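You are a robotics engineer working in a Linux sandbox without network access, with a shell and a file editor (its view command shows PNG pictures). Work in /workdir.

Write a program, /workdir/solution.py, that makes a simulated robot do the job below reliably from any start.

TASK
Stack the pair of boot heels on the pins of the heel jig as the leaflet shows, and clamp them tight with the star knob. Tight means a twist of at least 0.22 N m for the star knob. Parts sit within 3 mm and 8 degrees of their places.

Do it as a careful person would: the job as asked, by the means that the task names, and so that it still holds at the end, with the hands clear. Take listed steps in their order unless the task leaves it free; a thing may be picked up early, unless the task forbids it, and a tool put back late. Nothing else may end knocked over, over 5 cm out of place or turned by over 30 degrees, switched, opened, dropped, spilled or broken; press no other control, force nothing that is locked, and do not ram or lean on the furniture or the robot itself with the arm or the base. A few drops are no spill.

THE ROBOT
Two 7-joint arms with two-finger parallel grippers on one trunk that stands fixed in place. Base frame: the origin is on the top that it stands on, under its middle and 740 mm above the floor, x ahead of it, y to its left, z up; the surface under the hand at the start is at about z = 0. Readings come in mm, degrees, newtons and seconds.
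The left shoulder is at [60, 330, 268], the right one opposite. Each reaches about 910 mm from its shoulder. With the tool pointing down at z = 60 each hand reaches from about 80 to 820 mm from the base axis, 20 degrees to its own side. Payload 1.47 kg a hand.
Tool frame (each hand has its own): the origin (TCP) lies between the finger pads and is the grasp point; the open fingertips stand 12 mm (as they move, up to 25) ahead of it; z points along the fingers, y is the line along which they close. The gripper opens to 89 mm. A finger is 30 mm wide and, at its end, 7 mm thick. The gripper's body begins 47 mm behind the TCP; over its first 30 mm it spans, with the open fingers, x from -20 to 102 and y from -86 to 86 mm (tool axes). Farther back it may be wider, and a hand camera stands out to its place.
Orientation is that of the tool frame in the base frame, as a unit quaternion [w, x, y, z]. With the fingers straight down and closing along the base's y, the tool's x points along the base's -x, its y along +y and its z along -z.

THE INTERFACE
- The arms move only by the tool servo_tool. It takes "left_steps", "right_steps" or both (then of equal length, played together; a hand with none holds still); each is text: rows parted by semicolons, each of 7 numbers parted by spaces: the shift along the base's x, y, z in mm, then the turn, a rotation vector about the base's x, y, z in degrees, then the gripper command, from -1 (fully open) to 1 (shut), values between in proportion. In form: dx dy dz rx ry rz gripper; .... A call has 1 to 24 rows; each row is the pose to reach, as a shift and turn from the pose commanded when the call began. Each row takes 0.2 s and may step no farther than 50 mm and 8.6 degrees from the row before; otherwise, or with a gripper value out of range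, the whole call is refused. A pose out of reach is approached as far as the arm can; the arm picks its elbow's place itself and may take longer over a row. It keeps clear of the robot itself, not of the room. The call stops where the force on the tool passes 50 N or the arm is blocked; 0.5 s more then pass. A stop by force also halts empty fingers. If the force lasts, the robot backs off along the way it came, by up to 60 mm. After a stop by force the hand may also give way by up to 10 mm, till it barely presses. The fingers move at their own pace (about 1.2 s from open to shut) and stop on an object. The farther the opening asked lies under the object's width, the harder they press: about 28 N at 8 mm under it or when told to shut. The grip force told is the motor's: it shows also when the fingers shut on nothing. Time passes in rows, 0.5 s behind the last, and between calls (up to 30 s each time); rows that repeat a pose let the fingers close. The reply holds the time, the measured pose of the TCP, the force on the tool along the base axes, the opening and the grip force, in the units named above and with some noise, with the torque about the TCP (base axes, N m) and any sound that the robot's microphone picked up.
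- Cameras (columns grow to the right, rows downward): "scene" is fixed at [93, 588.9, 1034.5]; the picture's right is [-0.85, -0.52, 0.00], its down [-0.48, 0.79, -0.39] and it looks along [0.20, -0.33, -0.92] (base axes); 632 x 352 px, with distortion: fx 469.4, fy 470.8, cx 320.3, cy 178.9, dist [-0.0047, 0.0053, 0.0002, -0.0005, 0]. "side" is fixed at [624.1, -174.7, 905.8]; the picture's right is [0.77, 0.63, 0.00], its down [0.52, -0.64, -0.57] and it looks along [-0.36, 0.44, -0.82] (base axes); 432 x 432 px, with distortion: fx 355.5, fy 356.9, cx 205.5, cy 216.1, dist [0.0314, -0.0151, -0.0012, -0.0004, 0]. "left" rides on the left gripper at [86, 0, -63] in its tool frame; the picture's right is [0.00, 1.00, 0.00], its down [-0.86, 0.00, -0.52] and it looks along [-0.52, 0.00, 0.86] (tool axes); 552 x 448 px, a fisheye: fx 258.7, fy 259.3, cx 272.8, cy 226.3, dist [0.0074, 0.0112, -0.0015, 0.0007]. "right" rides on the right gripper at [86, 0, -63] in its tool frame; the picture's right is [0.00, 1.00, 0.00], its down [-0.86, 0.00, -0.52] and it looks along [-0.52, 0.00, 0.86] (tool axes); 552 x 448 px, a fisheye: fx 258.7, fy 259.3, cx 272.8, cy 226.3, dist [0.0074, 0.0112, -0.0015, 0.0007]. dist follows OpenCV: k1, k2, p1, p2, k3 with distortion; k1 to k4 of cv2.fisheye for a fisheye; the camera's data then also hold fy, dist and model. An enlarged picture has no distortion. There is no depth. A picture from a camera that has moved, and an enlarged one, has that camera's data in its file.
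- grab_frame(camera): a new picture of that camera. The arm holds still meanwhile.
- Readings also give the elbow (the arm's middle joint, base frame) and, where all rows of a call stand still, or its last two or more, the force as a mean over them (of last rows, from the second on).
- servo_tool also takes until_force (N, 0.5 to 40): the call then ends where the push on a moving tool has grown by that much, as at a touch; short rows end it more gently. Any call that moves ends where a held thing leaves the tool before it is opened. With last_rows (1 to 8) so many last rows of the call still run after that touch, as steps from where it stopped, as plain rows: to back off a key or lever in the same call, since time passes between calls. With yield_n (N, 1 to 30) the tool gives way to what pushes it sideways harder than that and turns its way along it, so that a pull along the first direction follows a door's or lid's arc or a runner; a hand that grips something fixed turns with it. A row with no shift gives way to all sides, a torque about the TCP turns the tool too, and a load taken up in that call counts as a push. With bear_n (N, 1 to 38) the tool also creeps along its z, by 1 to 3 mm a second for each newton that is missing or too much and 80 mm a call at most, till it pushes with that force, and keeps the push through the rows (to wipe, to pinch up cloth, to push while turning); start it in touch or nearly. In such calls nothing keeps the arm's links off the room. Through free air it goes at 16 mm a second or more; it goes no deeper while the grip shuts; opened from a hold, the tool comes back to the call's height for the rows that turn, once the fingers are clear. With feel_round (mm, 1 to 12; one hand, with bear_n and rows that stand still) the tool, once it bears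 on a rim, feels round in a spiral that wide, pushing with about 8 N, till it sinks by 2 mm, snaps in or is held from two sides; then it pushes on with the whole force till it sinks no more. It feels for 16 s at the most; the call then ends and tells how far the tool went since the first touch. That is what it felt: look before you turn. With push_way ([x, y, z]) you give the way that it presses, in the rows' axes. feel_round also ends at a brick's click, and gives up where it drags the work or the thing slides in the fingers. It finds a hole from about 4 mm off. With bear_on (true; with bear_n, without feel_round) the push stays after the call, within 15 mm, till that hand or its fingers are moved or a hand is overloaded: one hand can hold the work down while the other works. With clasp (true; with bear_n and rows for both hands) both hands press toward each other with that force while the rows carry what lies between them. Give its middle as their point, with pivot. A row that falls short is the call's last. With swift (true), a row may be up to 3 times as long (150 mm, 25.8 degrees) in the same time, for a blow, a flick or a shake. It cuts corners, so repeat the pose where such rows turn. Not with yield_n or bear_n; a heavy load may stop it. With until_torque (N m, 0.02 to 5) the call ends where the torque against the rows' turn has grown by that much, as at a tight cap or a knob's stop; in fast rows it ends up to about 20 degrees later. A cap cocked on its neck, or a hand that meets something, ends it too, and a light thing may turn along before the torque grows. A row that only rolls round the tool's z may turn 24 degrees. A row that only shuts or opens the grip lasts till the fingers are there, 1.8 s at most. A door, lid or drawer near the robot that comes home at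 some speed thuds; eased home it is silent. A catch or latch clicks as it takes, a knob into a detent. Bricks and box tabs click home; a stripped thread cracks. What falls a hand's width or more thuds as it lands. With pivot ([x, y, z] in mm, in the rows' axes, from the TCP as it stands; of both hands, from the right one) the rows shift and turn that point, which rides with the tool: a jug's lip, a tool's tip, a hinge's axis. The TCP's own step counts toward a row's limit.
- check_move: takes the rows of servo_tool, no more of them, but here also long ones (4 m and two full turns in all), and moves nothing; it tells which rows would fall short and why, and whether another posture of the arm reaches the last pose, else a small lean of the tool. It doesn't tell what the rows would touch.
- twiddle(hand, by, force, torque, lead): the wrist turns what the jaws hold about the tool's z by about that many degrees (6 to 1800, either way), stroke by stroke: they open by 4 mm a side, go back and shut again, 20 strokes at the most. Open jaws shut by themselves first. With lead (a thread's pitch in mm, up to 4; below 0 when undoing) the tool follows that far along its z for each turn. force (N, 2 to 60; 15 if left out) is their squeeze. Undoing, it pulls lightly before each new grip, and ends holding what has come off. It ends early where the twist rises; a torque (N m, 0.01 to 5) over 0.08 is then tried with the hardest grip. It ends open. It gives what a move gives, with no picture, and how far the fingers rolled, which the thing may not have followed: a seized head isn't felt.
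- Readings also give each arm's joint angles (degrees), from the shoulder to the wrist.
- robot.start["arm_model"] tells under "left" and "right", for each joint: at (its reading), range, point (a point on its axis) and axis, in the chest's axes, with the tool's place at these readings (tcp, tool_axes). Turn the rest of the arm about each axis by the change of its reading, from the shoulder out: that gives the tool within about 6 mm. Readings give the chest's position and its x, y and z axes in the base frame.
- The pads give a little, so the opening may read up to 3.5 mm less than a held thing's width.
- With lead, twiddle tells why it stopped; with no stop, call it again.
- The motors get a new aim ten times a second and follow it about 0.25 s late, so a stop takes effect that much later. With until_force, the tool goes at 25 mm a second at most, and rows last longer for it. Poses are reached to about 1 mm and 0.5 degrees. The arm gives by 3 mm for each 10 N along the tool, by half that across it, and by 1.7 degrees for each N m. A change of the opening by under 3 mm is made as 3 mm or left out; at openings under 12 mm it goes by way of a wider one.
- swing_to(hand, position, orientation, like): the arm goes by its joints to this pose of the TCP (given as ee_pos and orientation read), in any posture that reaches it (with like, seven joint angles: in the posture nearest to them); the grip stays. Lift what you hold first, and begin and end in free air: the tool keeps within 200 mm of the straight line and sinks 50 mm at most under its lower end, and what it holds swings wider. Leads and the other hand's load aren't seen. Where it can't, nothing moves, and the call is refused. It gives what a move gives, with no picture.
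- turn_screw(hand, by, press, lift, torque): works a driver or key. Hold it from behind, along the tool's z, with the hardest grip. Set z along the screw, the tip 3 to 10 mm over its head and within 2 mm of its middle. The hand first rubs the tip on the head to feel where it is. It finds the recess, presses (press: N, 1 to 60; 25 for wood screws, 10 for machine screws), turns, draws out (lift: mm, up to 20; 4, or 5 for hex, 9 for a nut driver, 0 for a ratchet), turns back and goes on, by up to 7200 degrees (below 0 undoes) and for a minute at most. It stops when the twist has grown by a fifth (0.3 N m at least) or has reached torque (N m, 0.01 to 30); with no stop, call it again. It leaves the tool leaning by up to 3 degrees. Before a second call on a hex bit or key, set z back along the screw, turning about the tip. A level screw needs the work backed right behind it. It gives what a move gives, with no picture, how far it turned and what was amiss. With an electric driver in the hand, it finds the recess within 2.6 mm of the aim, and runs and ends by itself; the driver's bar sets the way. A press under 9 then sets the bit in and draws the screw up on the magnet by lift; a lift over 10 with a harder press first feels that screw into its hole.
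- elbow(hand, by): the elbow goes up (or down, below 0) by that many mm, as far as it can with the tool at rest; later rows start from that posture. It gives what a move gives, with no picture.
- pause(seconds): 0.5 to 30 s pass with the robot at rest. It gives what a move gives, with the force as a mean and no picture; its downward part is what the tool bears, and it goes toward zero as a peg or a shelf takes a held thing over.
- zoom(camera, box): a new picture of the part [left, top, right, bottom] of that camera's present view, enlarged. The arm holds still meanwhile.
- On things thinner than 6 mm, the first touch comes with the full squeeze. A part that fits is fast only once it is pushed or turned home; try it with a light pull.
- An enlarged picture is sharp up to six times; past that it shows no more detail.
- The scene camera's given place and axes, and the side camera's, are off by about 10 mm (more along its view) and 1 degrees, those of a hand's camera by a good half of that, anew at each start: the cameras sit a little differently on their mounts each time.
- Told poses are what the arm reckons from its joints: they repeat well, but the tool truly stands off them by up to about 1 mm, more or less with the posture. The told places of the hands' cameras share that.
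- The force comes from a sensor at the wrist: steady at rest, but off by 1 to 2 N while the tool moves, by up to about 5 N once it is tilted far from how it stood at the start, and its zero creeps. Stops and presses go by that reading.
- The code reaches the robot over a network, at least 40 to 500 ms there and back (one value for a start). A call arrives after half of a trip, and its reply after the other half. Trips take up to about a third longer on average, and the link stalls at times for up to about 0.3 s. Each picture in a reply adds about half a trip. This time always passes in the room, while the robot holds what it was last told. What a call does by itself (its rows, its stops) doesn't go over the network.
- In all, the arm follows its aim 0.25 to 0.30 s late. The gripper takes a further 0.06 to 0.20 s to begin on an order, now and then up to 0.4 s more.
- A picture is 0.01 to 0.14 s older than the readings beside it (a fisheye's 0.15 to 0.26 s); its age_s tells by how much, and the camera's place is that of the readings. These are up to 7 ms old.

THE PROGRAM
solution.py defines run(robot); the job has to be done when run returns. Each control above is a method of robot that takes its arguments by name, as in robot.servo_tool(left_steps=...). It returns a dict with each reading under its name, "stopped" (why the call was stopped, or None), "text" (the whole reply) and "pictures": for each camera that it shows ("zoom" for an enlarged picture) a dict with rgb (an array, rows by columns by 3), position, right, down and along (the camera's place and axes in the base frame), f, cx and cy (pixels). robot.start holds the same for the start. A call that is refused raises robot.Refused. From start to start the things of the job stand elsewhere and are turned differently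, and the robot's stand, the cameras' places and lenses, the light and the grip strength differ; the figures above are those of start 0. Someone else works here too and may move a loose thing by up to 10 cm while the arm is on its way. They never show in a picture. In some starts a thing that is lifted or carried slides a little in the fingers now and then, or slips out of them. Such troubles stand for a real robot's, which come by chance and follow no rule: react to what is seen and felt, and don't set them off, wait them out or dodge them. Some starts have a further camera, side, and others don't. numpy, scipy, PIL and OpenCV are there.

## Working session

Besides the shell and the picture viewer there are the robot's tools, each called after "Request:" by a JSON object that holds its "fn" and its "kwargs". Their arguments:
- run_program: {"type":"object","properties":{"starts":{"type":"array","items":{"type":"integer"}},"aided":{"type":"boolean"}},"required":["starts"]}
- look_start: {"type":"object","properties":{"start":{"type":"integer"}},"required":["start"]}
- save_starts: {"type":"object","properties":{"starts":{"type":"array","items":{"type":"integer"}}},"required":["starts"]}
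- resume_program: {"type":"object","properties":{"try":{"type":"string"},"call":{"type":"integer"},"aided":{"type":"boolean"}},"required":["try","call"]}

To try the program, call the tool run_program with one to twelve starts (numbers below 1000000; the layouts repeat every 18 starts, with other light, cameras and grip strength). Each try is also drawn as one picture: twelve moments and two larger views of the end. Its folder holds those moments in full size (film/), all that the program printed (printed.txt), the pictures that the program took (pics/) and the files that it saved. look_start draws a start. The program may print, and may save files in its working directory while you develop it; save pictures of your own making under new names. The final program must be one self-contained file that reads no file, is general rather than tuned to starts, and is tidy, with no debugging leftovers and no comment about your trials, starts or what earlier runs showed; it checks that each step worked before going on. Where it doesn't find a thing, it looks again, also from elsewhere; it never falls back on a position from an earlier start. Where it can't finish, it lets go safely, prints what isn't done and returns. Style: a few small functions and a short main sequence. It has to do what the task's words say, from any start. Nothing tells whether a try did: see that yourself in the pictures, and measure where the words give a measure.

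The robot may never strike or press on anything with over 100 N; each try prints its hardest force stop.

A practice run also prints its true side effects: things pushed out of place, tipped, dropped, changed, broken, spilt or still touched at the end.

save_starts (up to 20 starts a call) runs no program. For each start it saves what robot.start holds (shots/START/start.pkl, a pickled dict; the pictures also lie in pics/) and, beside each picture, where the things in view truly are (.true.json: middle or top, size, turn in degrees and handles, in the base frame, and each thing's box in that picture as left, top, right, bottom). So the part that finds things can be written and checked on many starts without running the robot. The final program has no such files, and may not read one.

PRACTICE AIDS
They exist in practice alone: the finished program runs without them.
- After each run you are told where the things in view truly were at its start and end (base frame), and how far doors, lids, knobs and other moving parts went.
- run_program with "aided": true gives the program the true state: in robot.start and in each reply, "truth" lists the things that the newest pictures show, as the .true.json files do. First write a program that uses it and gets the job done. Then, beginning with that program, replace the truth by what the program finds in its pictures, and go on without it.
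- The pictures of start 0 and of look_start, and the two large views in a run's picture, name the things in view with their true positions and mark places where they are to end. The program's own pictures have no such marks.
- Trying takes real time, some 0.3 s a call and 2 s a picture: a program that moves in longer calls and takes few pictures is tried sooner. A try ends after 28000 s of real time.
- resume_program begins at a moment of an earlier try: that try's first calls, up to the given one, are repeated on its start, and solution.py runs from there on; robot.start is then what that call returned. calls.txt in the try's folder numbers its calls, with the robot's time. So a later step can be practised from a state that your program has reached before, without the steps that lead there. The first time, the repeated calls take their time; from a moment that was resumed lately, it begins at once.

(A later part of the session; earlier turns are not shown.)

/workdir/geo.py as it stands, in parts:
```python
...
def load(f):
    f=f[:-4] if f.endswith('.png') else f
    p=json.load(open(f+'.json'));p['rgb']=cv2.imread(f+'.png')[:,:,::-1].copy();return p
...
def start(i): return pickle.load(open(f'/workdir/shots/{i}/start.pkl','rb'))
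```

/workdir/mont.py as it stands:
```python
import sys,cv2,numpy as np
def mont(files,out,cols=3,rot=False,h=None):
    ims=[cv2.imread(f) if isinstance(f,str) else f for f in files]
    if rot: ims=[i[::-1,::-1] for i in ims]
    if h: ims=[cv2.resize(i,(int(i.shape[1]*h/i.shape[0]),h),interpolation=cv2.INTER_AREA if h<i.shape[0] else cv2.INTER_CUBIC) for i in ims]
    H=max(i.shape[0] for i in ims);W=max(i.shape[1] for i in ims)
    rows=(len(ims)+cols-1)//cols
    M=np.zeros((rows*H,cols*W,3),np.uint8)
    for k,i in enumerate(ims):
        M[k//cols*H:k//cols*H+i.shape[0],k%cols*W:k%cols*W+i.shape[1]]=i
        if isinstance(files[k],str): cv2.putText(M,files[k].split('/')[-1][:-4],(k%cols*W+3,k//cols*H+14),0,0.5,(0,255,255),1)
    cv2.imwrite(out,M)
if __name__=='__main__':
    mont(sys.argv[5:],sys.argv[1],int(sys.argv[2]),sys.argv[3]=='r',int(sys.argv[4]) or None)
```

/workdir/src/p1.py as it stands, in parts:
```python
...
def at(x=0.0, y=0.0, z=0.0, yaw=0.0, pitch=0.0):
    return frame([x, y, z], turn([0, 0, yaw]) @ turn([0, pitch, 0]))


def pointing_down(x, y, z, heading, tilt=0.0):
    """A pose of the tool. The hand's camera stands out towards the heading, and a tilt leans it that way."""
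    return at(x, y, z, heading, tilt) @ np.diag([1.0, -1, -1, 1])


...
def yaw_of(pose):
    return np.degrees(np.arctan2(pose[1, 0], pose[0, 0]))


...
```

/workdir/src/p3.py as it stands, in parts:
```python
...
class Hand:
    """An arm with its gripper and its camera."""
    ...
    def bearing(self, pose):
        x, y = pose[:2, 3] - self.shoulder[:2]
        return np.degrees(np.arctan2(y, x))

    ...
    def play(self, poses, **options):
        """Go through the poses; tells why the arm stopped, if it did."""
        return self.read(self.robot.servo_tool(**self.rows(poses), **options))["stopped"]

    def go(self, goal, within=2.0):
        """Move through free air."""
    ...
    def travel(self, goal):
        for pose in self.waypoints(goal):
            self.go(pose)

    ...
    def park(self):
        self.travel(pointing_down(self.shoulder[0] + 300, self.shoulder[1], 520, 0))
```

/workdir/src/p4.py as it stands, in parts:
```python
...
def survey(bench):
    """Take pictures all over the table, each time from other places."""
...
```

Request:
{"fn": "run_program", "kwargs": {"starts": [0,1,2,3,4,5,6,7,8]}}

```text
start 0: the program ran to its end; ended at 60 s after 29 calls; force stops 0; side effects: none; picture: runs/008_start0/film.png
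truly, at the start (base frame, mm): rubber top piece middle [264.0, 489.0, 25.0], turned -75.0 degrees; rubber top piece middle [166.0, -65.0, 25.0], turned -96.0 degrees; dark leather lift middle [206.0, 372.0, 24.0], turned -69.0 degrees; dark leather lift middle [181.0, 26.0, 24.0], turned -99.0 degrees; pale leather lift middle [176.0, 460.0, 24.0], turned -72.0 degrees; pale leather lift middle [257.0, -80.0, 24.0], turned -99.0 degrees; fibre seat lift middle [292.0, 401.0, 24.0], turned -72.0 degrees; fibre seat lift middle [271.0, 11.0, 24.0], turned -102.0 degrees; press plate middle [428.0, 125.0, 18.0], turned -120.0 degrees; brass spacer middle [487.0, -88.0, 5.0], turned 70.0 degrees; star knob middle [423.0, 280.0, 14.0], turned -68.0 degrees; wooden block middle [428.0, 125.0, 7.0], turned -120.0 degrees; lift board middle [218.0, -27.0, 11.0], turned -99.0 degrees; heel leaflet middle [621.0, 245.0, 133.0], turned -91.0 degrees; die spring middle [421.0, -202.0, 31.0], turned 90.0 degrees; hook punch middle [315.0, -202.0, 31.0], turned 90.0 degrees
truly, at the end (base frame, mm): rubber top piece middle [264.0, 489.0, 25.0], turned -75.0 degrees; rubber top piece middle [166.0, -65.0, 25.0], turned -96.0 degrees; dark leather lift middle [206.0, 372.0, 24.0], turned -69.0 degrees; dark leather lift middle [181.0, 26.0, 24.0], turned -99.0 degrees; pale leather lift middle [176.0, 460.0, 24.0], turned -72.0 degrees; pale leather lift middle [257.0, -80.0, 24.0], turned -99.0 degrees; fibre seat lift middle [292.0, 401.0, 24.0], turned -72.0 degrees; fibre seat lift middle [271.0, 11.0, 24.0], turned -102.0 degrees; press plate middle [428.0, 125.0, 18.0], turned -120.0 degrees; brass spacer middle [487.0, -88.0, 5.0], turned 70.0 degrees; star knob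 middle [423.0, 280.0, 14.0], turned -68.0 degrees; wooden block middle [428.0, 125.0, 7.0], turned -120.0 degrees; lift board middle [234.0, 431.0, 11.0], turned -72.0 degrees; lift board middle [218.0, -27.0, 11.0], turned -99.0 degrees; heel leaflet middle [621.0, 245.0, 133.0], turned -91.0 degrees; hook punch middle [315.0, -202.0, 31.0], turned 90.0 degrees
jig [(0.62, array([316. , 187.2]), 0), (0.45, array([282. ,  50.3]), -16), (0.45, array([150. , 507.9]), 16), (0.44, array([ 166. , -120.8]), 2)] 42.558154344558716
mount [ 1.88  3.08 -5.    0.4  -0.57  0.06] jig [318.28 189.12   0.  ] -0.04858180693259959

start 1: the program ran to its end; ended at 66 s after 29 calls; force stops 0; side effects: none; picture: runs/008_start1/film.png
truly, at the start (base frame, mm): rubber top piece middle [272.0, 580.0, 25.0], turned -105.0 degrees; rubber top piece middle [251.0, 19.0, 25.0], turned -79.0 degrees; dark leather lift middle [162.0, 509.0, 24.0], turned -99.0 degrees; dark leather lift middle [238.0, 110.0, 24.0], turned -82.0 degrees; pale leather lift middle [181.0, 599.0, 24.0], turned -102.0 degrees; pale leather lift middle [342.0, 32.0, 24.0], turned -82.0 degrees; fibre seat lift middle [252.0, 490.0, 24.0], turned -102.0 degrees; fibre seat lift middle [328.0, 123.0, 24.0], turned -85.0 degrees; press plate middle [394.0, 430.0, 18.0], turned -69.0 degrees; brass spacer middle [224.0, 394.0, 5.0], turned 86.0 degrees; star knob middle [547.0, 51.0, 14.0], turned 177.0 degrees; die spring middle [421.0, -102.0, 31.0], turned 90.0 degrees; hook punch middle [315.0, -102.0, 31.0], turned 90.0 degrees; lift board middle [289.0, 71.0, 11.0], turned -82.0 degrees; nylon collar middle [365.0, -102.0, 14.0], turned 90.0 degrees; eyelet punch middle [315.0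, -146.0, 31.0], turned 90.0 degrees
truly, at the end (base frame, mm): rubber top piece middle [272.0, 580.0, 25.0], turned -105.0 degrees; rubber top piece middle [251.0, 19.0, 25.0], turned -79.0 degrees; dark leather lift middle [162.0, 509.0, 24.0], turned -99.0 degrees; dark leather lift middle [238.0, 110.0, 24.0], turned -82.0 degrees; pale leather lift middle [181.0, 599.0, 24.0], turned -102.0 degrees; pale leather lift middle [342.0, 32.0, 24.0], turned -82.0 degrees; fibre seat lift middle [252.0, 490.0, 24.0], turned -102.0 degrees; fibre seat lift middle [328.0, 123.0, 24.0], turned -85.0 degrees; press plate middle [394.0, 430.0, 18.0], turned -69.0 degrees; brass spacer middle [224.0, 394.0, 5.0], turned 86.0 degrees; star knob middle [547.0, 51.0, 14.0], turned 177.0 degrees; wooden block middle [394.0, 430.0, 7.0], turned -69.0 degrees; lift board middle [289.0, 71.0, 11.0], turned -82.0 degrees; lift board middle [216.0, 545.0, 11.0], turned -102.0 degrees; heel leaflet middle [598.0, 342.0, 133.0], turned -89.0 degrees; hook punch middle [315.0, -102.0, 31.0], turned 90.0 degrees
jig [(0.53, array([314. , 297.3]), 0), (0.42, array([262. , -27.2]), 12), (0.42, array([230. , 156.8]), 14), (0.4, array([588. , 269.3]), 89)] 48.44140124320984
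mount [-4.92  3.32 10.42 -0.43  0.04 -0.41] jig [317.72 291.13   0.  ] 0.23418034556013034

start 2: the program crashed; ended at 15 s after 5 calls; force stops 0; side effects: none; picture: runs/008_start2/film.png
truly, at the start (base frame, mm): rubber top piece middle [263.0, 203.0, 25.0], turned -102.0 degrees; rubber top piece middle [260.0, -331.0, 25.0], turned -82.0 degrees; dark leather lift middle [157.0, 127.0, 24.0], turned -96.0 degrees; dark leather lift middle [252.0, -239.0, 24.0], turned -85.0 degrees; pale leather lift middle [171.0, 218.0, 24.0], turned -99.0 degrees; pale leather lift middle [351.0, -322.0, 24.0], turned -85.0 degrees; fibre seat lift middle [248.0, 113.0, 24.0], turned -99.0 degrees; fibre seat lift middle [343.0, -231.0, 24.0], turned -88.0 degrees; press plate middle [381.0, 13.0, 18.0], turned -68.0 degrees; brass spacer middle [116.0, -107.0, 5.0], turned -159.0 degrees; star knob middle [136.0, -26.0, 14.0], turned -125.0 degrees; heel leaflet middle [574.0, -60.0, 133.0], turned -88.0 degrees; wooden block middle [381.0, 13.0, 7.0], turned -68.0 degrees; lift board middle [301.0, -281.0, 11.0], turned -85.0 degrees; lift board middle [209.0, 165.0, 11.0], turned -99.0 degrees
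truly, at the end (base frame, mm): rubber top piece middle [263.0, 203.0, 25.0], turned -102.0 degrees; rubber top piece middle [260.0, -331.0, 25.0], turned -82.0 degrees; dark leather lift middle [157.0, 127.0, 24.0], turned -96.0 degrees; dark leather lift middle [252.0, -239.0, 24.0], turned -85.0 degrees; pale leather lift middle [171.0, 218.0, 24.0], turned -99.0 degrees; pale leather lift middle [351.0, -322.0, 24.0], turned -85.0 degrees; fibre seat lift middle [248.0, 113.0, 24.0], turned -99.0 degrees; fibre seat lift middle [343.0, -231.0, 24.0], turned -88.0 degrees; press plate middle [381.0, 13.0, 18.0], turned -68.0 degrees; brass spacer middle [116.0, -107.0, 5.0], turned -159.0 degrees; star knob middle [136.0, -26.0, 14.0], turned -125.0 degrees; lift board middle [209.0, 165.0, 11.0], turned -99.0 degrees
Traceback (most recent call last):
  File "solution.py", line 561, in run
    survey(bench)
    ~~~~~~^^^^^^^
  File "solution.py", line 510, in survey
    hand.travel(hand.kept_within(pointing_down(x, y, 290, heading), 260, 620))
    ~~~~~~~~~~~^^^^^^^^^^^^^^^^^^^^^^^^^^^^^^^^^^^^^^^^^^^^^^^^^^^^^^^^^^^^^^^
  File "solution.py", line 472, in travel
    self.go(pose)
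    ~~~~~~~^^^^^^
  File "solution.py", line 452, in go
    raise Trouble(f"the {self.side} arm stopped: {stopped}")
<run_path>.Trouble: the left arm stopped: stopped in row 17 (left hand): the arm was blocked (forearm on something outside); the commanded pose is now the measured one

start 3: the program ran to its end; ended at 60 s after 29 calls; force stops 0; side effects: none; picture: runs/008_start3/film.png
truly, at the start (base frame, mm): rubber top piece middle [340.0, 322.0, 25.0], turned -71.0 degrees; rubber top piece middle [196.0, -300.0, 25.0], turned -89.0 degrees; dark leather lift middle [289.0, 203.0, 24.0], turned -65.0 degrees; dark leather lift middle [200.0, -208.0, 24.0], turned -92.0 degrees; pale leather lift middle [254.0, 288.0, 24.0], turned -68.0 degrees; pale leather lift middle [288.0, -304.0, 24.0], turned -92.0 degrees; fibre seat lift middle [374.0, 237.0, 24.0], turned -68.0 degrees; fibre seat lift middle [291.0, -212.0, 24.0], turned -95.0 degrees; press plate middle [421.0, 41.0, 18.0], turned -86.0 degrees; brass spacer middle [434.0, -108.0, 5.0], turned 105.0 degrees; star knob middle [386.0, -171.0, 14.0], turned 179.0 degrees; heel leaflet middle [581.0, 39.0, 133.0], turned -88.0 degrees; wooden block middle [421.0, 41.0, 7.0], turned -86.0 degrees; lift board middle [314.0, 262.0, 11.0], turned -68.0 degrees
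truly, at the end (base frame, mm): rubber top piece middle [340.0, 322.0, 25.0], turned -71.0 degrees; rubber top piece middle [196.0, -300.0, 25.0], turned -89.0 degrees; dark leather lift middle [289.0, 203.0, 24.0], turned -65.0 degrees; dark leather lift middle [200.0, -208.0, 24.0], turned -92.0 degrees; pale leather lift middle [254.0, 288.0, 24.0], turned -68.0 degrees; pale leather lift middle [288.0, -304.0, 24.0], turned -92.0 degrees; fibre seat lift middle [374.0, 237.0, 24.0], turned -68.0 degrees; fibre seat lift middle [291.0, -212.0, 24.0], turned -95.0 degrees; press plate middle [421.0, 41.0, 18.0], turned -86.0 degrees; brass spacer middle [434.0, -108.0, 5.0], turned 105.0 degrees; star knob middle [386.0, -171.0, 14.0], turned 179.0 degrees; wooden block middle [421.0, 41.0, 7.0], turned -86.0 degrees; heel leaflet middle [581.0, 39.0, 133.0], turned -88.0 degrees; lift board middle [314.0, 262.0, 11.0], turned -68.0 degrees; lift board middle [243.0, -256.0, 11.0], turned -92.0 degrees; hook punch middle [315.0, -402.0, 31.0], turned 90.0 degrees
jig [(0.66, array([310. ,  -9.2]), 0), (0.49, array([ 198. , -343.6]), 2), (0.48, array([384. , 202.7]), 19), (0.43, array([ 288. , -164.8]), -4)] 45.26288652420044
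mount [-1.67  4.35  1.43  0.46  0.53  0.77] jig [317.31  -9.34   0.  ] 0.1897344840091606

start 4: the program crashed; ended at 17 s after 5 calls; force stops 0; side effects: none; picture: runs/008_start4/film.png
truly, at the start (base frame, mm): rubber top piece middle [326.0, 260.0, 25.0], turned -101.0 degrees; rubber top piece middle [256.0, -321.0, 25.0], turned -96.0 degrees; dark leather lift middle [221.0, 182.0, 24.0], turned -95.0 degrees; dark leather lift middle [269.0, -230.0, 24.0], turned -99.0 degrees; pale leather lift middle [234.0, 273.0, 24.0], turned -98.0 degrees; pale leather lift middle [346.0, -335.0, 24.0], turned -99.0 degrees; fibre seat lift middle [312.0, 169.0, 24.0], turned -98.0 degrees; fibre seat lift middle [360.0, -244.0, 24.0], turned -102.0 degrees; press plate middle [387.0, -35.0, 18.0], turned -88.0 degrees; brass spacer middle [164.0, -178.0, 5.0], turned -57.0 degrees; star knob middle [117.0, 58.0, 14.0], turned 27.0 degrees; heel leaflet middle [549.0, -103.0, 133.0], turned -90.0 degrees; wooden block middle [387.0, -35.0, 7.0], turned -88.0 degrees; lift board middle [273.0, 221.0, 11.0], turned -98.0 degrees
truly, at the end (base frame, mm): rubber top piece middle [326.0, 260.0, 25.0], turned -101.0 degrees; rubber top piece middle [256.0, -321.0, 25.0], turned -96.0 degrees; dark leather lift middle [221.0, 182.0, 24.0], turned -95.0 degrees; dark leather lift middle [269.0, -230.0, 24.0], turned -99.0 degrees; pale leather lift middle [234.0, 273.0, 24.0], turned -98.0 degrees; pale leather lift middle [346.0, -335.0, 24.0], turned -99.0 degrees; fibre seat lift middle [312.0, 169.0, 24.0], turned -98.0 degrees; fibre seat lift middle [360.0, -244.0, 24.0], turned -102.0 degrees; press plate middle [387.0, -35.0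, 18.0], turned -88.0 degrees; brass spacer middle [164.0, -178.0, 5.0], turned -57.0 degrees; star knob middle [117.0, 58.0, 14.0], turned 27.0 degrees; lift board middle [273.0, 221.0, 11.0], turned -98.0 degrees
Traceback (most recent call last):
  File "solution.py", line 561, in run
    survey(bench)
    ~~~~~~^^^^^^^
  File "solution.py", line 510, in survey
    hand.travel(hand.kept_within(pointing_down(x, y, 290, heading), 260, 620))
    ~~~~~~~~~~~^^^^^^^^^^^^^^^^^^^^^^^^^^^^^^^^^^^^^^^^^^^^^^^^^^^^^^^^^^^^^^^
  File "solution.py", line 472, in travel
    self.go(pose)
    ~~~~~~~^^^^^^
  File "solution.py", line 452, in go
    raise Trouble(f"the {self.side} arm stopped: {stopped}")
<run_path>.Trouble: the left arm stopped: stopped in row 19 (left hand): the arm was blocked (forearm on something outside); the commanded pose is now the measured one

start 5: the program ran to its end; ended at 51 s after 21 calls; force stops 0; side effects: none; picture: runs/008_start5/film.png
truly, at the start (base frame, mm): rubber top piece middle [303.0, 350.0, 25.0], turned -90.0 degrees; rubber top piece middle [173.0, -207.0, 25.0], turned -82.0 degrees; dark leather lift middle [217.0, 252.0, 24.0], turned -84.0 degrees; dark leather lift middle [164.0, -116.0, 24.0], turned -85.0 degrees; pale leather lift middle [211.0, 344.0, 24.0], turned -87.0 degrees; pale leather lift middle [264.0, -200.0, 24.0], turned -85.0 degrees; fibre seat lift middle [308.0, 258.0, 24.0], turned -87.0 degrees; fibre seat lift middle [256.0, -108.0, 24.0], turned -88.0 degrees; press plate middle [427.0, 119.0, 18.0], turned -112.0 degrees; brass spacer middle [507.0, -156.0, 5.0], turned -145.0 degrees; star knob middle [357.0, -55.0, 14.0], turned 123.0 degrees; wooden block middle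 [427.0, 119.0, 7.0], turned -112.0 degrees; heel leaflet middle [619.0, 105.0, 133.0], turned -91.0 degrees; lift board middle [259.0, 301.0, 11.0], turned -87.0 degrees; lift board middle [214.0, -158.0, 11.0], turned -85.0 degrees; die spring middle [421.0, -302.0, 31.0], turned 90.0 degrees
truly, at the end (base frame, mm): rubber top piece middle [303.0, 350.0, 25.0], turned -90.0 degrees; rubber top piece middle [173.0, -207.0, 25.0], turned -82.0 degrees; dark leather lift middle [217.0, 252.0, 24.0], turned -84.0 degrees; dark leather lift middle [164.0, -116.0, 24.0], turned -85.0 degrees; pale leather lift middle [211.0, 344.0, 24.0], turned -87.0 degrees; pale leather lift middle [264.0, -200.0, 24.0], turned -85.0 degrees; fibre seat lift middle [308.0, 258.0, 24.0], turned -87.0 degrees; fibre seat lift middle [256.0, -108.0, 24.0], turned -88.0 degrees; press plate middle [427.0, 119.0, 18.0], turned -112.0 degrees; brass spacer middle [507.0, -156.0, 5.0], turned -145.0 degrees; star knob middle [357.0, -55.0, 14.0], turned 123.0 degrees; lift board middle [214.0, -158.0, 11.0], turned -85.0 degrees; hook punch middle [315.0, -302.0, 31.0], turned 90.0 degrees; eyelet die middle [261.0, -302.0, 22.0], turned 90.0 degrees; eyelet punch middle [315.0, -346.0, 31.0], turned 90.0 degrees; hook die middle [261.0, -346.0, 20.0], turned 90.0 degrees
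jig [(0.48, array([ 170. , -251.5]), -4), (0.45, array([212. , 396.2]), 2), (0.44, array([308. , 400.2]), 7), (0.36, array([356. , 362.2]), -91)] 44.47910523414612
the heel jig does not show clearly

start 6: the program crashed; ended at 13 s after 6 calls; force stops 0; side effects: none; picture: runs/008_start6/film.png
truly, at the start (base frame, mm): rubber top piece middle [241.0, 232.0, 25.0], turned -89.0 degrees; rubber top piece middle [191.0, -315.0, 25.0], turned -102.0 degrees; dark leather lift middle [156.0, 134.0, 24.0], turned -83.0 degrees; dark leather lift middle [214.0, -226.0, 24.0], turned -105.0 degrees; pale leather lift middle [149.0, 226.0, 24.0], turned -86.0 degrees; pale leather lift middle [280.0, -338.0, 24.0], turned -105.0 degrees; fibre seat lift middle [247.0, 141.0, 24.0], turned -86.0 degrees; fibre seat lift middle [303.0, -249.0, 24.0], turned -108.0 degrees; press plate middle [370.0, 2.0, 18.0], turned -64.0 degrees; brass spacer middle [418.0, -119.0, 5.0], turned -42.0 degrees; star knob middle [407.0, -199.0, 14.0], turned 15.0 degrees; heel leaflet middle [569.0, -96.0, 133.0], turned -91.0 degrees; wooden block middle [370.0, 2.0, 7.0], turned -64.0 degrees; lift board middle [198.0, 183.0, 11.0], turned -86.0 degrees; lift board middle [247.0, -282.0, 11.0], turned -105.0 degrees
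truly, at the end (base frame, mm): rubber top piece middle [241.0, 232.0, 25.0], turned -89.0 degrees; rubber top piece middle [191.0, -315.0, 25.0], turned -102.0 degrees; dark leather lift middle [156.0, 134.0, 24.0], turned -83.0 degrees; dark leather lift middle [214.0, -226.0, 24.0], turned -105.0 degrees; pale leather lift middle [149.0, 226.0, 24.0], turned -86.0 degrees; pale leather lift middle [280.0, -338.0, 24.0], turned -105.0 degrees; fibre seat lift middle [247.0, 141.0, 24.0], turned -86.0 degrees; fibre seat lift middle [303.0, -249.0, 24.0], turned -108.0 degrees; press plate middle [370.0, 2.0, 18.0], turned -64.0 degrees; brass spacer middle [418.0, -119.0, 5.0], turned -42.0 degrees; star knob middle [407.0, -199.0, 14.0], turned 15.0 degrees; lift board middle [198.0, 183.0, 11.0], turned -86.0 degrees
Traceback (most recent call last):
  File "solution.py", line 561, in run
    survey(bench)
    ~~~~~~^^^^^^^
  File "solution.py", line 510, in survey
    hand.travel(hand.kept_within(pointing_down(x, y, 290, heading), 260, 620))
    ~~~~~~~~~~~^^^^^^^^^^^^^^^^^^^^^^^^^^^^^^^^^^^^^^^^^^^^^^^^^^^^^^^^^^^^^^^
  File "solution.py", line 472, in travel
    self.go(pose)
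    ~~~~~~~^^^^^^
  File "solution.py", line 454, in go
    raise Trouble(f"the {self.side} arm fell short")
<run_path>.Trouble: the left arm fell short

start 7: the program ran to its end; ended at 58 s after 29 calls; force stops 0; side effects: none; picture: runs/008_start7/film.png
truly, at the start (base frame, mm): rubber top piece middle [274.0, 412.0, 25.0], turned -80.0 degrees; rubber top piece middle [351.0, -188.0, 25.0], turned -63.0 degrees; dark leather lift middle [205.0, 301.0, 24.0], turned -74.0 degrees; dark leather lift middle [313.0, -104.0, 24.0], turned -66.0 degrees; pale leather lift middle [184.0, 390.0, 24.0], turned -77.0 degrees; pale leather lift middle [434.0, -150.0, 24.0], turned -66.0 degrees; fibre seat lift middle [294.0, 322.0, 24.0], turned -77.0 degrees; fibre seat lift middle [396.0, -66.0, 24.0], turned -69.0 degrees; press plate middle [430.0, 147.0, 18.0], turned -81.0 degrees; brass spacer middle [187.0, -22.0, 5.0], turned 9.0 degrees; star knob middle [443.0, 311.0, 14.0], turned -156.0 degrees; heel leaflet middle [616.0, 104.0, 133.0], turned -92.0 degrees; wooden block middle [430.0, 147.0, 7.0], turned -81.0 degrees; lift board middle [373.0, -127.0, 11.0], turned -66.0 degrees; lift board middle [239.0, 356.0, 11.0], turned -77.0 degrees; die spring middle [421.0, -302.0, 31.0], turned 90.0 degrees
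truly, at the end (base frame, mm): rubber top piece middle [274.0, 412.0, 25.0], turned -80.0 degrees; rubber top piece middle [351.0, -188.0, 25.0], turned -63.0 degrees; dark leather lift middle [205.0, 301.0, 24.0], turned -74.0 degrees; dark leather lift middle [313.0, -104.0, 24.0], turned -66.0 degrees; pale leather lift middle [184.0, 390.0, 24.0], turned -77.0 degrees; pale leather lift middle [434.0, -150.0, 24.0], turned -66.0 degrees; fibre seat lift middle [294.0, 322.0, 24.0], turned -77.0 degrees; fibre seat lift middle [396.0, -66.0, 24.0], turned -69.0 degrees; press plate middle [430.0, 147.0, 18.0], turned -81.0 degrees; brass spacer middle [187.0, -22.0, 5.0], turned 9.0 degrees; star knob middle [443.0, 311.0, 14.0], turned -156.0 degrees; wooden block middle [430.0, 147.0, 7.0], turned -81.0 degrees; lift board middle [239.0, 356.0, 11.0], turned -77.0 degrees; lift board middle [373.0, -127.0, 11.0], turned -66.0 degrees; heel leaflet middle [616.0, 104.0, 133.0], turned -92.0 degrees; hook punch middle [315.0, -302.0, 31.0], turned 90.0 degrees
jig [(0.64, array([316. ,  93.7]), 0), (0.55, array([ 368. , -213.7]), 26), (0.47, array([158. , 431.8]), 14), (0.44, array([258. , 455.8]), 12)] 45.8377480506897
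mount [ 1.31 -0.2   3.47  0.49 -0.69 -0.12] jig [318.45  91.43   0.  ] 0.0019103086381399355

start 8: the program crashed; ended at 16 s after 5 calls; force stops 0; side effects: none; picture: runs/008_start8/film.png
truly, at the start (base frame, mm): rubber top piece middle [307.0, 219.0, 25.0], turned -95.0 degrees; rubber top piece middle [227.0, -329.0, 25.0], turned -87.0 degrees; dark leather lift middle [212.0, 131.0, 24.0], turned -89.0 degrees; dark leather lift middle [226.0, -237.0, 24.0], turned -90.0 degrees; pale leather lift middle [215.0, 223.0, 24.0], turned -92.0 degrees; pale leather lift middle [319.0, -329.0, 24.0], turned -90.0 degrees; fibre seat lift middle [303.0, 127.0, 24.0], turned -92.0 degrees; fibre seat lift middle [318.0, -237.0, 24.0], turned -93.0 degrees; press plate middle [406.0, -27.0, 18.0], turned -93.0 degrees; brass spacer middle [401.0, -263.0, 5.0], turned 143.0 degrees; star knob middle [142.0, 11.0, 14.0], turned 29.0 degrees; heel leaflet middle [582.0, -60.0, 133.0], turned -90.0 degrees; wooden block middle [406.0, -27.0, 7.0], turned -93.0 degrees; lift board middle [259.0, 175.0, 11.0], turned -92.0 degrees; lift board middle [272.0, -283.0, 11.0], turned -90.0 degrees
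truly, at the end (base frame, mm): rubber top piece middle [307.0, 219.0, 25.0], turned -95.0 degrees; rubber top piece middle [227.0, -329.0, 25.0], turned -87.0 degrees; dark leather lift middle [212.0, 131.0, 24.0], turned -89.0 degrees; dark leather lift middle [226.0, -237.0, 24.0], turned -90.0 degrees; pale leather lift middle [215.0, 223.0, 24.0], turned -92.0 degrees; pale leather lift middle [319.0, -329.0, 24.0], turned -90.0 degrees; fibre seat lift middle [303.0, 127.0, 24.0], turned -92.0 degrees; fibre seat lift middle [318.0, -237.0, 24.0], turned -93.0 degrees; press plate middle [406.0, -27.0, 18.0], turned -93.0 degrees; brass spacer middle [401.0, -263.0, 5.0], turned 143.0 degrees; star knob middle [142.0, 11.0, 14.0], turned 29.0 degrees; lift board middle [259.0, 175.0, 11.0], turned -92.0 degrees
Traceback (most recent call last):
  File "solution.py", line 561, in run
    survey(bench)
    ~~~~~~^^^^^^^
  File "solution.py", line 510, in survey
    hand.travel(hand.kept_within(pointing_down(x, y, 290, heading), 260, 620))
    ~~~~~~~~~~~^^^^^^^^^^^^^^^^^^^^^^^^^^^^^^^^^^^^^^^^^^^^^^^^^^^^^^^^^^^^^^^
  File "solution.py", line 472, in travel
    self.go(pose)
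    ~~~~~~~^^^^^^
  File "solution.py", line 452, in go
    raise Trouble(f"the {self.side} arm stopped: {stopped}")
<run_path>.Trouble: the left arm stopped: stopped in row 11 (left hand): the arm was blocked (forearm on something outside); the commanded pose is now the measured one
```

View /workdir/runs/008_start2/film.png

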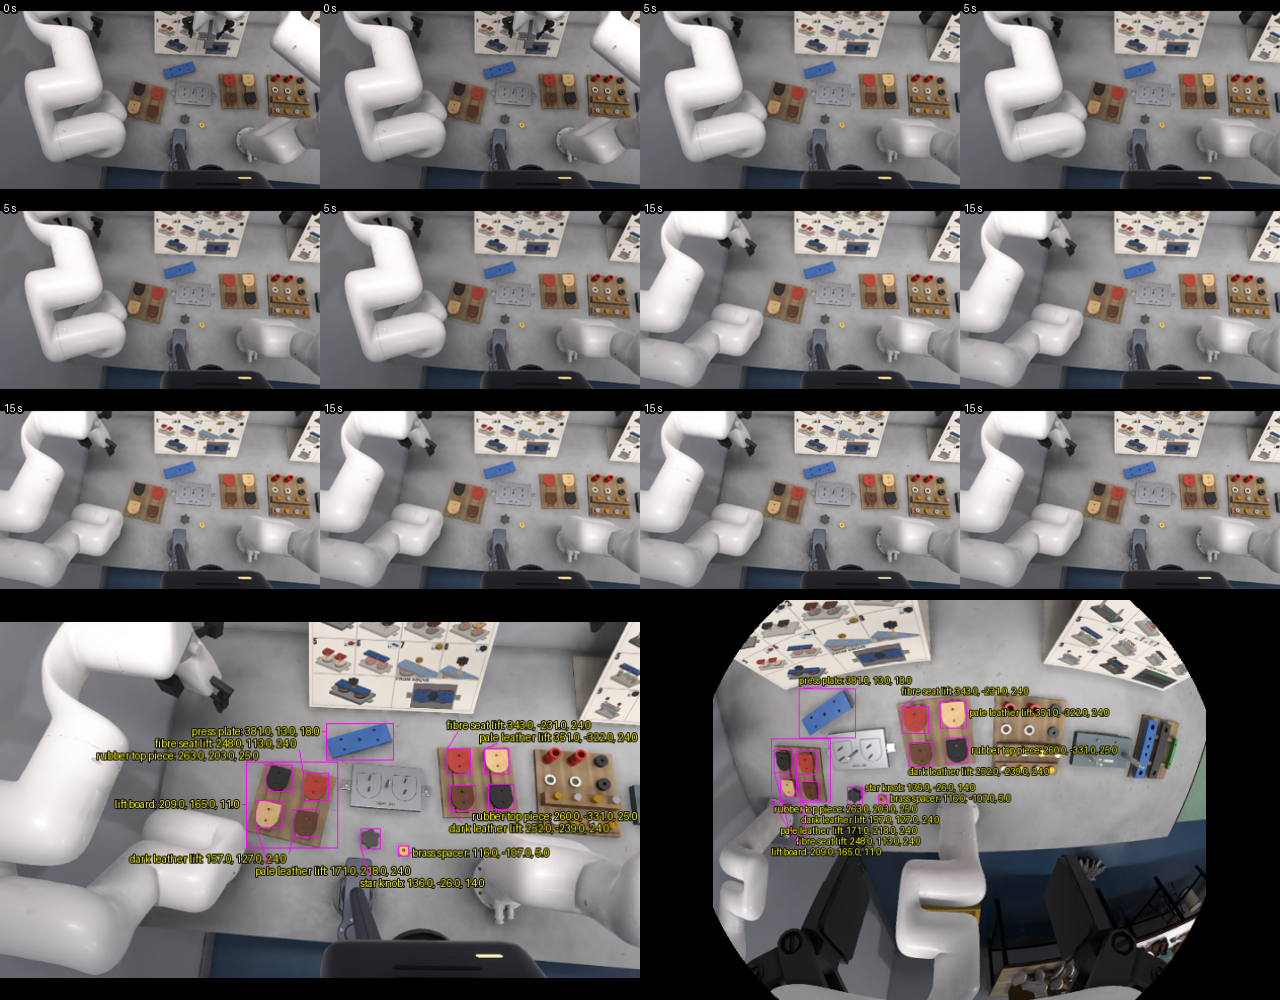

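```bash
cd /workdir && ls runs/008_start2 runs/008_start2/film runs/008_start5; cat runs/008_start2/calls.txt; python -c "
from geo import *
for i in (2,3,4,6,8,12,14,0,1):
    s=start(i);print(i,s['left_joint angles'],s['left_elbow'],s['right_joint angles'])
print(s['arm_model']['left'])
"
```

```text
runs/008_start2:
calls.txt
film
film.png
pics
printed.txt
solution.py

runs/008_start2/film:
00_0s.png
01_0s.png
02_5s.png
03_5s.png
04_5s.png
05_5s.png
06_15s.png
07_15s.png
08_15s.png
09_15s.png
10_15s.png
11_15s.png

runs/008_start5:
cal.pkl
calls.txt
film
film.png
pics
printed.txt
solution.py
survey.pkl
1 5.3 s servo_tool
2 6.8 s servo_tool
3 10.1 s servo_tool
4 10.2 s grab_frame
5 15.1 s servo_tool
2 [-44.6, -36.4, 25.4, 130.5, 14.9, 83.4, 154.4] [-20.9, 218.9, 532.0] [35.3, -10.1, 4.1, 110.7, 0.8, 79.5, -140.8]
3 [-55.5, -37.1, 32.9, 122.6, 19.2, 89.7, 151.5] [3.0, 197.1, 528.1] [31.9, 9.5, 9.2, 90.8, -1.6, 79.9, -138.8]
4 [-49.1, -45.3, 25.1, 128.6, 17.6, 93.7, 150.2] [-38.2, 182.9, 508.1] [28.1, 5.2, 9.4, 88.7, -0.9, 86.2, -142.5]
6 [-38.2, -38.9, 25.6, 126.8, 15.7, 89.3, 162.1] [-42.0, 221.0, 526.0] [44.7, -15.7, -7.1, 111.8, -1.9, 83.8, -142.0]
8 [-27.6, -18.3, 13.0, 117.3, 4.1, 80.6, 164.2] [27.2, 299.1, 562.0] [37.7, -7.6, 3.5, 114.8, 0.5, 72.8, -139.0]
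12 [39.6, -33.0, -21.4, 130.8, -11.7, 80.6, -156.7] [-19.0, 420.0, 540.0] [5.3, 5.0, 22.9, 103.6, -2.0, 72.0, -151.3]
14 [18.8, -28.0, -4.4, 129.7, -2.1, 78.2, -164.7] [-24.9, 362.9, 551.0] [46.8, -8.5, -17.9, 118.3, -2.8, 69.9, -149.9]
0 [-82.1, -35.2, -4.5, 125.1, -2.6, 90.0, 94.3] [39.1, 206.1, 537.9] [46.2, 6.1, 4.2, 98.5, -0.6, 75.5, -129.5]
1 [-85.8, -15.2, -2.7, 121.7, -0.7, 73.4, 91.8] [56.0, 303.8, 565.0] [43.5, 2.9, 4.8, 100.9, -0.2, 76.2, -131.7]
{'at': [-85.77, -15.17, -2.67, 121.71, -0.73, 73.44, 91.83], 'range': [[-175.0, 175.0], [-116.0, 118.0], [-175.0, 175.0], [-3.0, 181.0], [-175.0, 175.0], [-95.0, 178.0], [-175.0, 175.0]], 'point': [[60.0, 330.0, 0.0], [60.0, 330.0, 0.0], [54.3, 253.6, 282.8], [55.6, 304.2, 296.6], [66.0, 654.5, 273.2], [66.0, 654.5, 273.2], [68.5, 730.4, 176.3]], 'axis': [[0.0, 0.0, -1.0], [-0.9973, 0.0737, 0.0], [0.0193, 0.2609, -0.9652], [-0.9995, 0.0288, -0.0122], [-0.031, -0.958, 0.2849], [-0.9995, 0.0324, 0.0001], [0.0, -0.0001, 1.0]], 'slides': [False, False, False, False, False, False, False], 'tcp': [68.4, 730.4, 26.5], 'tool_axes': [[-1.0, 0.0004, 0.0], [0.0004, 1.0, 0.0001], [0.0, 0.0001, -1.0]]}
```

```bash
cd /workdir && cat > src/probe.py <<'EOF'


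def run(robot):
    np.set_printoptions(precision=0, suppress=True, linewidth=200)
    read = Hand.read
    def logged(self, reply):
        read(self, reply)
        print(self.side, self.pose[:3, 3], 'phi', round(yaw_of(self.pose)), 'az', round(self.bearing(self.pose)), 'q', np.array(reply[self.side + '_joint angles']), 'el', np.array(reply[self.side + '_elbow']), reply['stopped'] or '')
        return reply
    Hand.read = logged
    R, L = Hand(robot, 'right'), Hand(robot, 'left')
    R.park()
    h = L
    h.travel(pointing_down(330, 330, 290, 90))
    print('turn 7.5/row')
    for phi in (45, 0, -45, -90, 0, 90, 0):
        h.go(pointing_down(330, 330, 290, phi))
    print('elbow up'); h.read(robot.elbow(hand='left', by=100))
    print('roll 20/row')
    for s in (-1, 1, 1, -1):
        h.play([at(330, 330, 0, s * 18 * k) @ at(-330, -330) @ h.pose for k in range(1, 6)])
    print('moves')
    for p in ((330, 330, 118, 0), (320, 100, 118, 0), (300, 480, 118, 20), (300, 480, 40, 20), (300, 480, 118, 20), (320, 100, 118, 0), (430, 150, 118, 90), (320, 100, 118, -90), (320, 100, 118, 0)):
        h.go(pointing_down(*p))
    h.park()
    h = R
    for p in ((330, -330, 290, -90), (330, -330, 290, 90), (330, -100, 290, 90), (330, 130, 290, 90), (330, 130, 290, -60), (320, 100, 118, 0), (230, -300, 118, 0, 17), (230, -300, 40, 0, 17), (230, -300, 118, 0, 17), (320, 100, 118, 0, 17), (120, -100, 118, 60), (320, 100, 118, 0)):
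        h.go(pointing_down(*p))
EOF
cat src/p1.py src/p2.py src/p3.py src/p4.py src/probe.py > solution.py
```

```text
(no output)
```

Request:
{"fn": "run_program", "kwargs": {"starts": [1]}}

```text
start 1: the program ran to its end; ended at 113 s after 39 calls; force stops 0; side effects: none; picture: runs/009_start1/film.png
truly, at the start (base frame, mm): rubber top piece middle [272.0, 580.0, 25.0], turned -105.0 degrees; rubber top piece middle [251.0, 19.0, 25.0], turned -79.0 degrees; dark leather lift middle [162.0, 509.0, 24.0], turned -99.0 degrees; dark leather lift middle [238.0, 110.0, 24.0], turned -82.0 degrees; pale leather lift middle [181.0, 599.0, 24.0], turned -102.0 degrees; pale leather lift middle [342.0, 32.0, 24.0], turned -82.0 degrees; fibre seat lift middle [252.0, 490.0, 24.0], turned -102.0 degrees; fibre seat lift middle [328.0, 123.0, 24.0], turned -85.0 degrees; press plate middle [394.0, 430.0, 18.0], turned -69.0 degrees; brass spacer middle [224.0, 394.0, 5.0], turned 86.0 degrees; star knob middle [547.0, 51.0, 14.0], turned 177.0 degrees; die spring middle [421.0, -102.0, 31.0], turned 90.0 degrees; hook punch middle [315.0, -102.0, 31.0], turned 90.0 degrees; lift board middle [289.0, 71.0, 11.0], turned -82.0 degrees; nylon collar middle [365.0, -102.0, 14.0], turned 90.0 degrees; eyelet punch middle [315.0, -146.0, 31.0], turned 90.0 degrees
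truly, at the end (base frame, mm): rubber top piece middle [272.0, 580.0, 25.0], turned -105.0 degrees; rubber top piece middle [251.0, 19.0, 25.0], turned -79.0 degrees; dark leather lift middle [162.0, 509.0, 24.0], turned -99.0 degrees; dark leather lift middle [238.0, 110.0, 24.0], turned -82.0 degrees; pale leather lift middle [181.0, 599.0, 24.0], turned -102.0 degrees; pale leather lift middle [342.0, 32.0, 24.0], turned -82.0 degrees; fibre seat lift middle [252.0, 490.0, 24.0], turned -102.0 degrees; fibre seat lift middle [328.0, 123.0, 24.0], turned -85.0 degrees; press plate middle [394.0, 430.0, 18.0], turned -69.0 degrees; brass spacer middle [224.0, 394.0, 5.0], turned 86.0 degrees; star knob middle [547.0, 51.0, 14.0], turned 177.0 degrees; lift board middle [289.0, 71.0, 11.0], turned -82.0 degrees; hook punch middle [315.0, -102.0, 31.0], turned 90.0 degrees; eyelet die middle [261.0, -102.0, 22.0], turned 90.0 degrees; nylon collar middle [365.0, -102.0, 14.0], turned 90.0 degrees; die spring middle [421.0, -102.0, 31.0], turned 90.0 degrees
50.  28. 141.  21.  85.  66.] el [-68. 184. 493.] 
left [330. 330. 290.] phi 0 az 0 q [-16. -43.  12. 142.   8.  81.  -9.] el [-92. 275. 518.] 
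moves
left [330. 330. 118.] phi 0 az 0 q [-15. -32.  17. 165.  12.  47.  -9.] el [-47. 285. 542.] 
left [320. 100. 118.] phi 0 az -41 q [ -4. -19.  46. 150.  19.  44.  27.] el [  1. 288. 557.] 
left [300. 481. 119.] phi 20 az 32 q [-34. -28.   2. 162.   2.  46. -14.] el [-13. 278. 552.] 
left [300. 479.  39.] phi 20 az 32 q [-34. -11.   3. 166.   1.  25. -13.] el [ 57. 325. 566.] 
left [300. 480. 118.] phi 20 az 32 q [-35. -28.   3. 163.   2.  45. -14.] el [-13. 274. 551.] 
left [320. 100. 118.] phi 0 az -42 q [ -3. -19.  46. 150.  19.  44.  27.] el [  2. 289. 557.] 
left [430. 151. 118.] phi 90 az -26 q [-28.  -2.  54. 138.   3.  43. 113.] el [ 96. 301. 562.] 
left [333. 106. 118.] phi -68 az -39 q [ -1. -16.  41. 150.  15.  44. -40.] el [ 19. 295. 561.] 
left [320. 100. 118.] phi -90 az -41 q [  5. -16.  37. 150.  15.  44. -60.] el [ 14. 302. 561.] 
left [320. 100. 118.] phi 0 az -42 q [-10. -22.  52. 150.  24.  46.  23.] el [-10. 276. 552.] 
left [360. 330. 520.] phi 0 az 0 q [-17. -22.  11.  88.   4. 113.  -5.] el [  1. 302. 558.] 
right [ 330. -330.  290.] phi -90 az 0 q [-15. -43.  11. 142.   7.  81.  82.] el [ -93. -279.  518.] 
right [ 330. -330.  290.] phi 68 az 0 q [ 27. -45. -19. 142. -14.  82. -53.] el [ -86. -424.  510.] 
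right [ 330. -330.  290.] phi 90 az 0 q [ 33. -47. -23. 142. -17.  83. -72.] el [ -80. -444.  504.] 
right [ 330. -100.  290.] phi 90 az 40 q [ 44. -24.  -3. 130.  -1.  74. -48.] el [  11. -382.  557.] 
right [330. 130. 290.] phi 90 az 60 q [ 51.  11.   9.  94.  -1.  76. -29.] el [ 120. -242.  546.] 
right [330. 129. 290.] phi -60 az 60 q [ 64.  11.  -5.  94.   1.  76. 118.] el [ 111. -237.  546.] 
right [319. 100. 118.] phi 0 az 59 q [ 58.  14.   1. 118.  -0.  48.  59.] el [ 124. -226.  539.] 
right [ 230. -300.  118.] phi 0 az 10 q [ 29. -43. -24. 168. -13.  70.  20.] el [ -74. -429.  515.] 
right [ 230. -301.   40.] phi 0 az 10 q [ 31. -25. -29. 173. -13.  47.  17.] el [   4. -393.  553.] 
right [ 230. -300.  117.] phi 0 az 10 q [ 30. -42. -24. 167. -13.  70.  20.] el [ -69. -427.  518.] 
right [320. 100. 119.] phi 0 az 59 q [ 58.  21.  -6. 108.  18.  63.  43.] el [ 145. -202.  523.] 
right [ 120. -100.  117.] phi 60 az 75 q [ 70. -41.   6. 171.   5.  50.  12.] el [   4. -472.  524.] 
right [320. 100. 118.] phi 0 az 59 q [ 54.  14.   5. 118.  -2.  48.  60.] el [ 128. -228.  539.]
```

```bash
cd /workdir && head -22 runs/009_start1/printed.txt
```

```text
right [389.  38. 304.] phi 180 az 48 q [  44.    3.    5.  101.   -0.   76. -132.] el [ 106. -281.  558.] 
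left [ 69. 730. 294.] phi 180 az 89 q [-86. -15.  -3. 122.  -1.  73.  92.] el [ 56. 304. 565.] 
right [ 364. -286.  494.] phi 21 az 8 q [ 12. -24.  -2.  95.  -1. 109. -12.] el [  -7. -346.  558.] 
right [ 361. -330.  520.] phi 0 az 0 q [  6. -22.  -4.  88.  -1. 113.   2.] el [   1. -340.  560.] 
left [329. 330. 290.] phi 90 az 0 q [-42. -50.  28. 141.  21.  85.  66.] el [-68. 183. 493.] 
turn 7.5/row
left [330. 330. 290.] phi 45 az 0 q [-28. -45.  20. 142.  14.  82.  29.] el [-84. 232. 509.] 
left [329. 330. 290.] phi 0 az 0 q [-16. -43.  12. 142.   8.  81.  -9.] el [-93. 274. 517.] 
left [330. 330. 291.] phi -45 az 0 q [ -5. -42.   4. 142.   2.  80. -48.] el [-96. 313. 521.] 
left [330. 330. 290.] phi -90 az 0 q [  8. -42.  -6. 142.  -4.  80. -86.] el [-96. 355. 520.] 
left [330. 330. 290.] phi 0 az 0 q [-16. -43.  12. 142.   8.  81.  -9.] el [-93. 274. 517.] 
left [330. 330. 290.] phi 90 az 0 q [-42. -50.  28. 141.  21.  85.  66.] el [-68. 183. 493.] 
left [330. 330. 290.] phi 0 az 0 q [-16. -43.  12. 142.   8.  81.  -9.] el [-92. 274. 518.] 
elbow up
left [330. 330. 290.] phi 0 az 0 q [-16. -43.  12. 142.   8.  81.  -9.] el [-92. 274. 518.] 
roll 20/row
left [330. 330. 290.] phi -90 az 0 q [  7. -42.  -5. 142.  -4.  80. -86.] el [-96. 355. 520.] 
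left [330. 330. 290.] phi 0 az 0 q [-17. -43.  12. 142.   8.  81.  -9.] el [-92. 273. 517.] 
left [330. 330. 290.] phi 90 az 0 q [-41. -50.  28. 141.  21.  85.  66.] el [-68. 184. 493.] 
left [330. 330. 290.] phi 0 az 0 q [-16. -43.  12. 142.   8.  81.  -9.] el [-92. 275. 518.] 
moves
left [330. 330. 118.] phi 0 az 0 q [-15. -32.  17. 165.  12.  47.  -9.] el [-47. 285. 542.] 
```

```bash
cd /workdir && cat > t2.py <<'EOF'
import pickle,sys
from mont import mont
S=pickle.load(open(sys.argv[1]+'/survey.pkl','rb'))
mont([s[0]['rgb'][:,:,::-1] for s in S],'v/a.png',3,False,400)
EOF
python t2.py runs/008_start5
```

```text
(no output)
```

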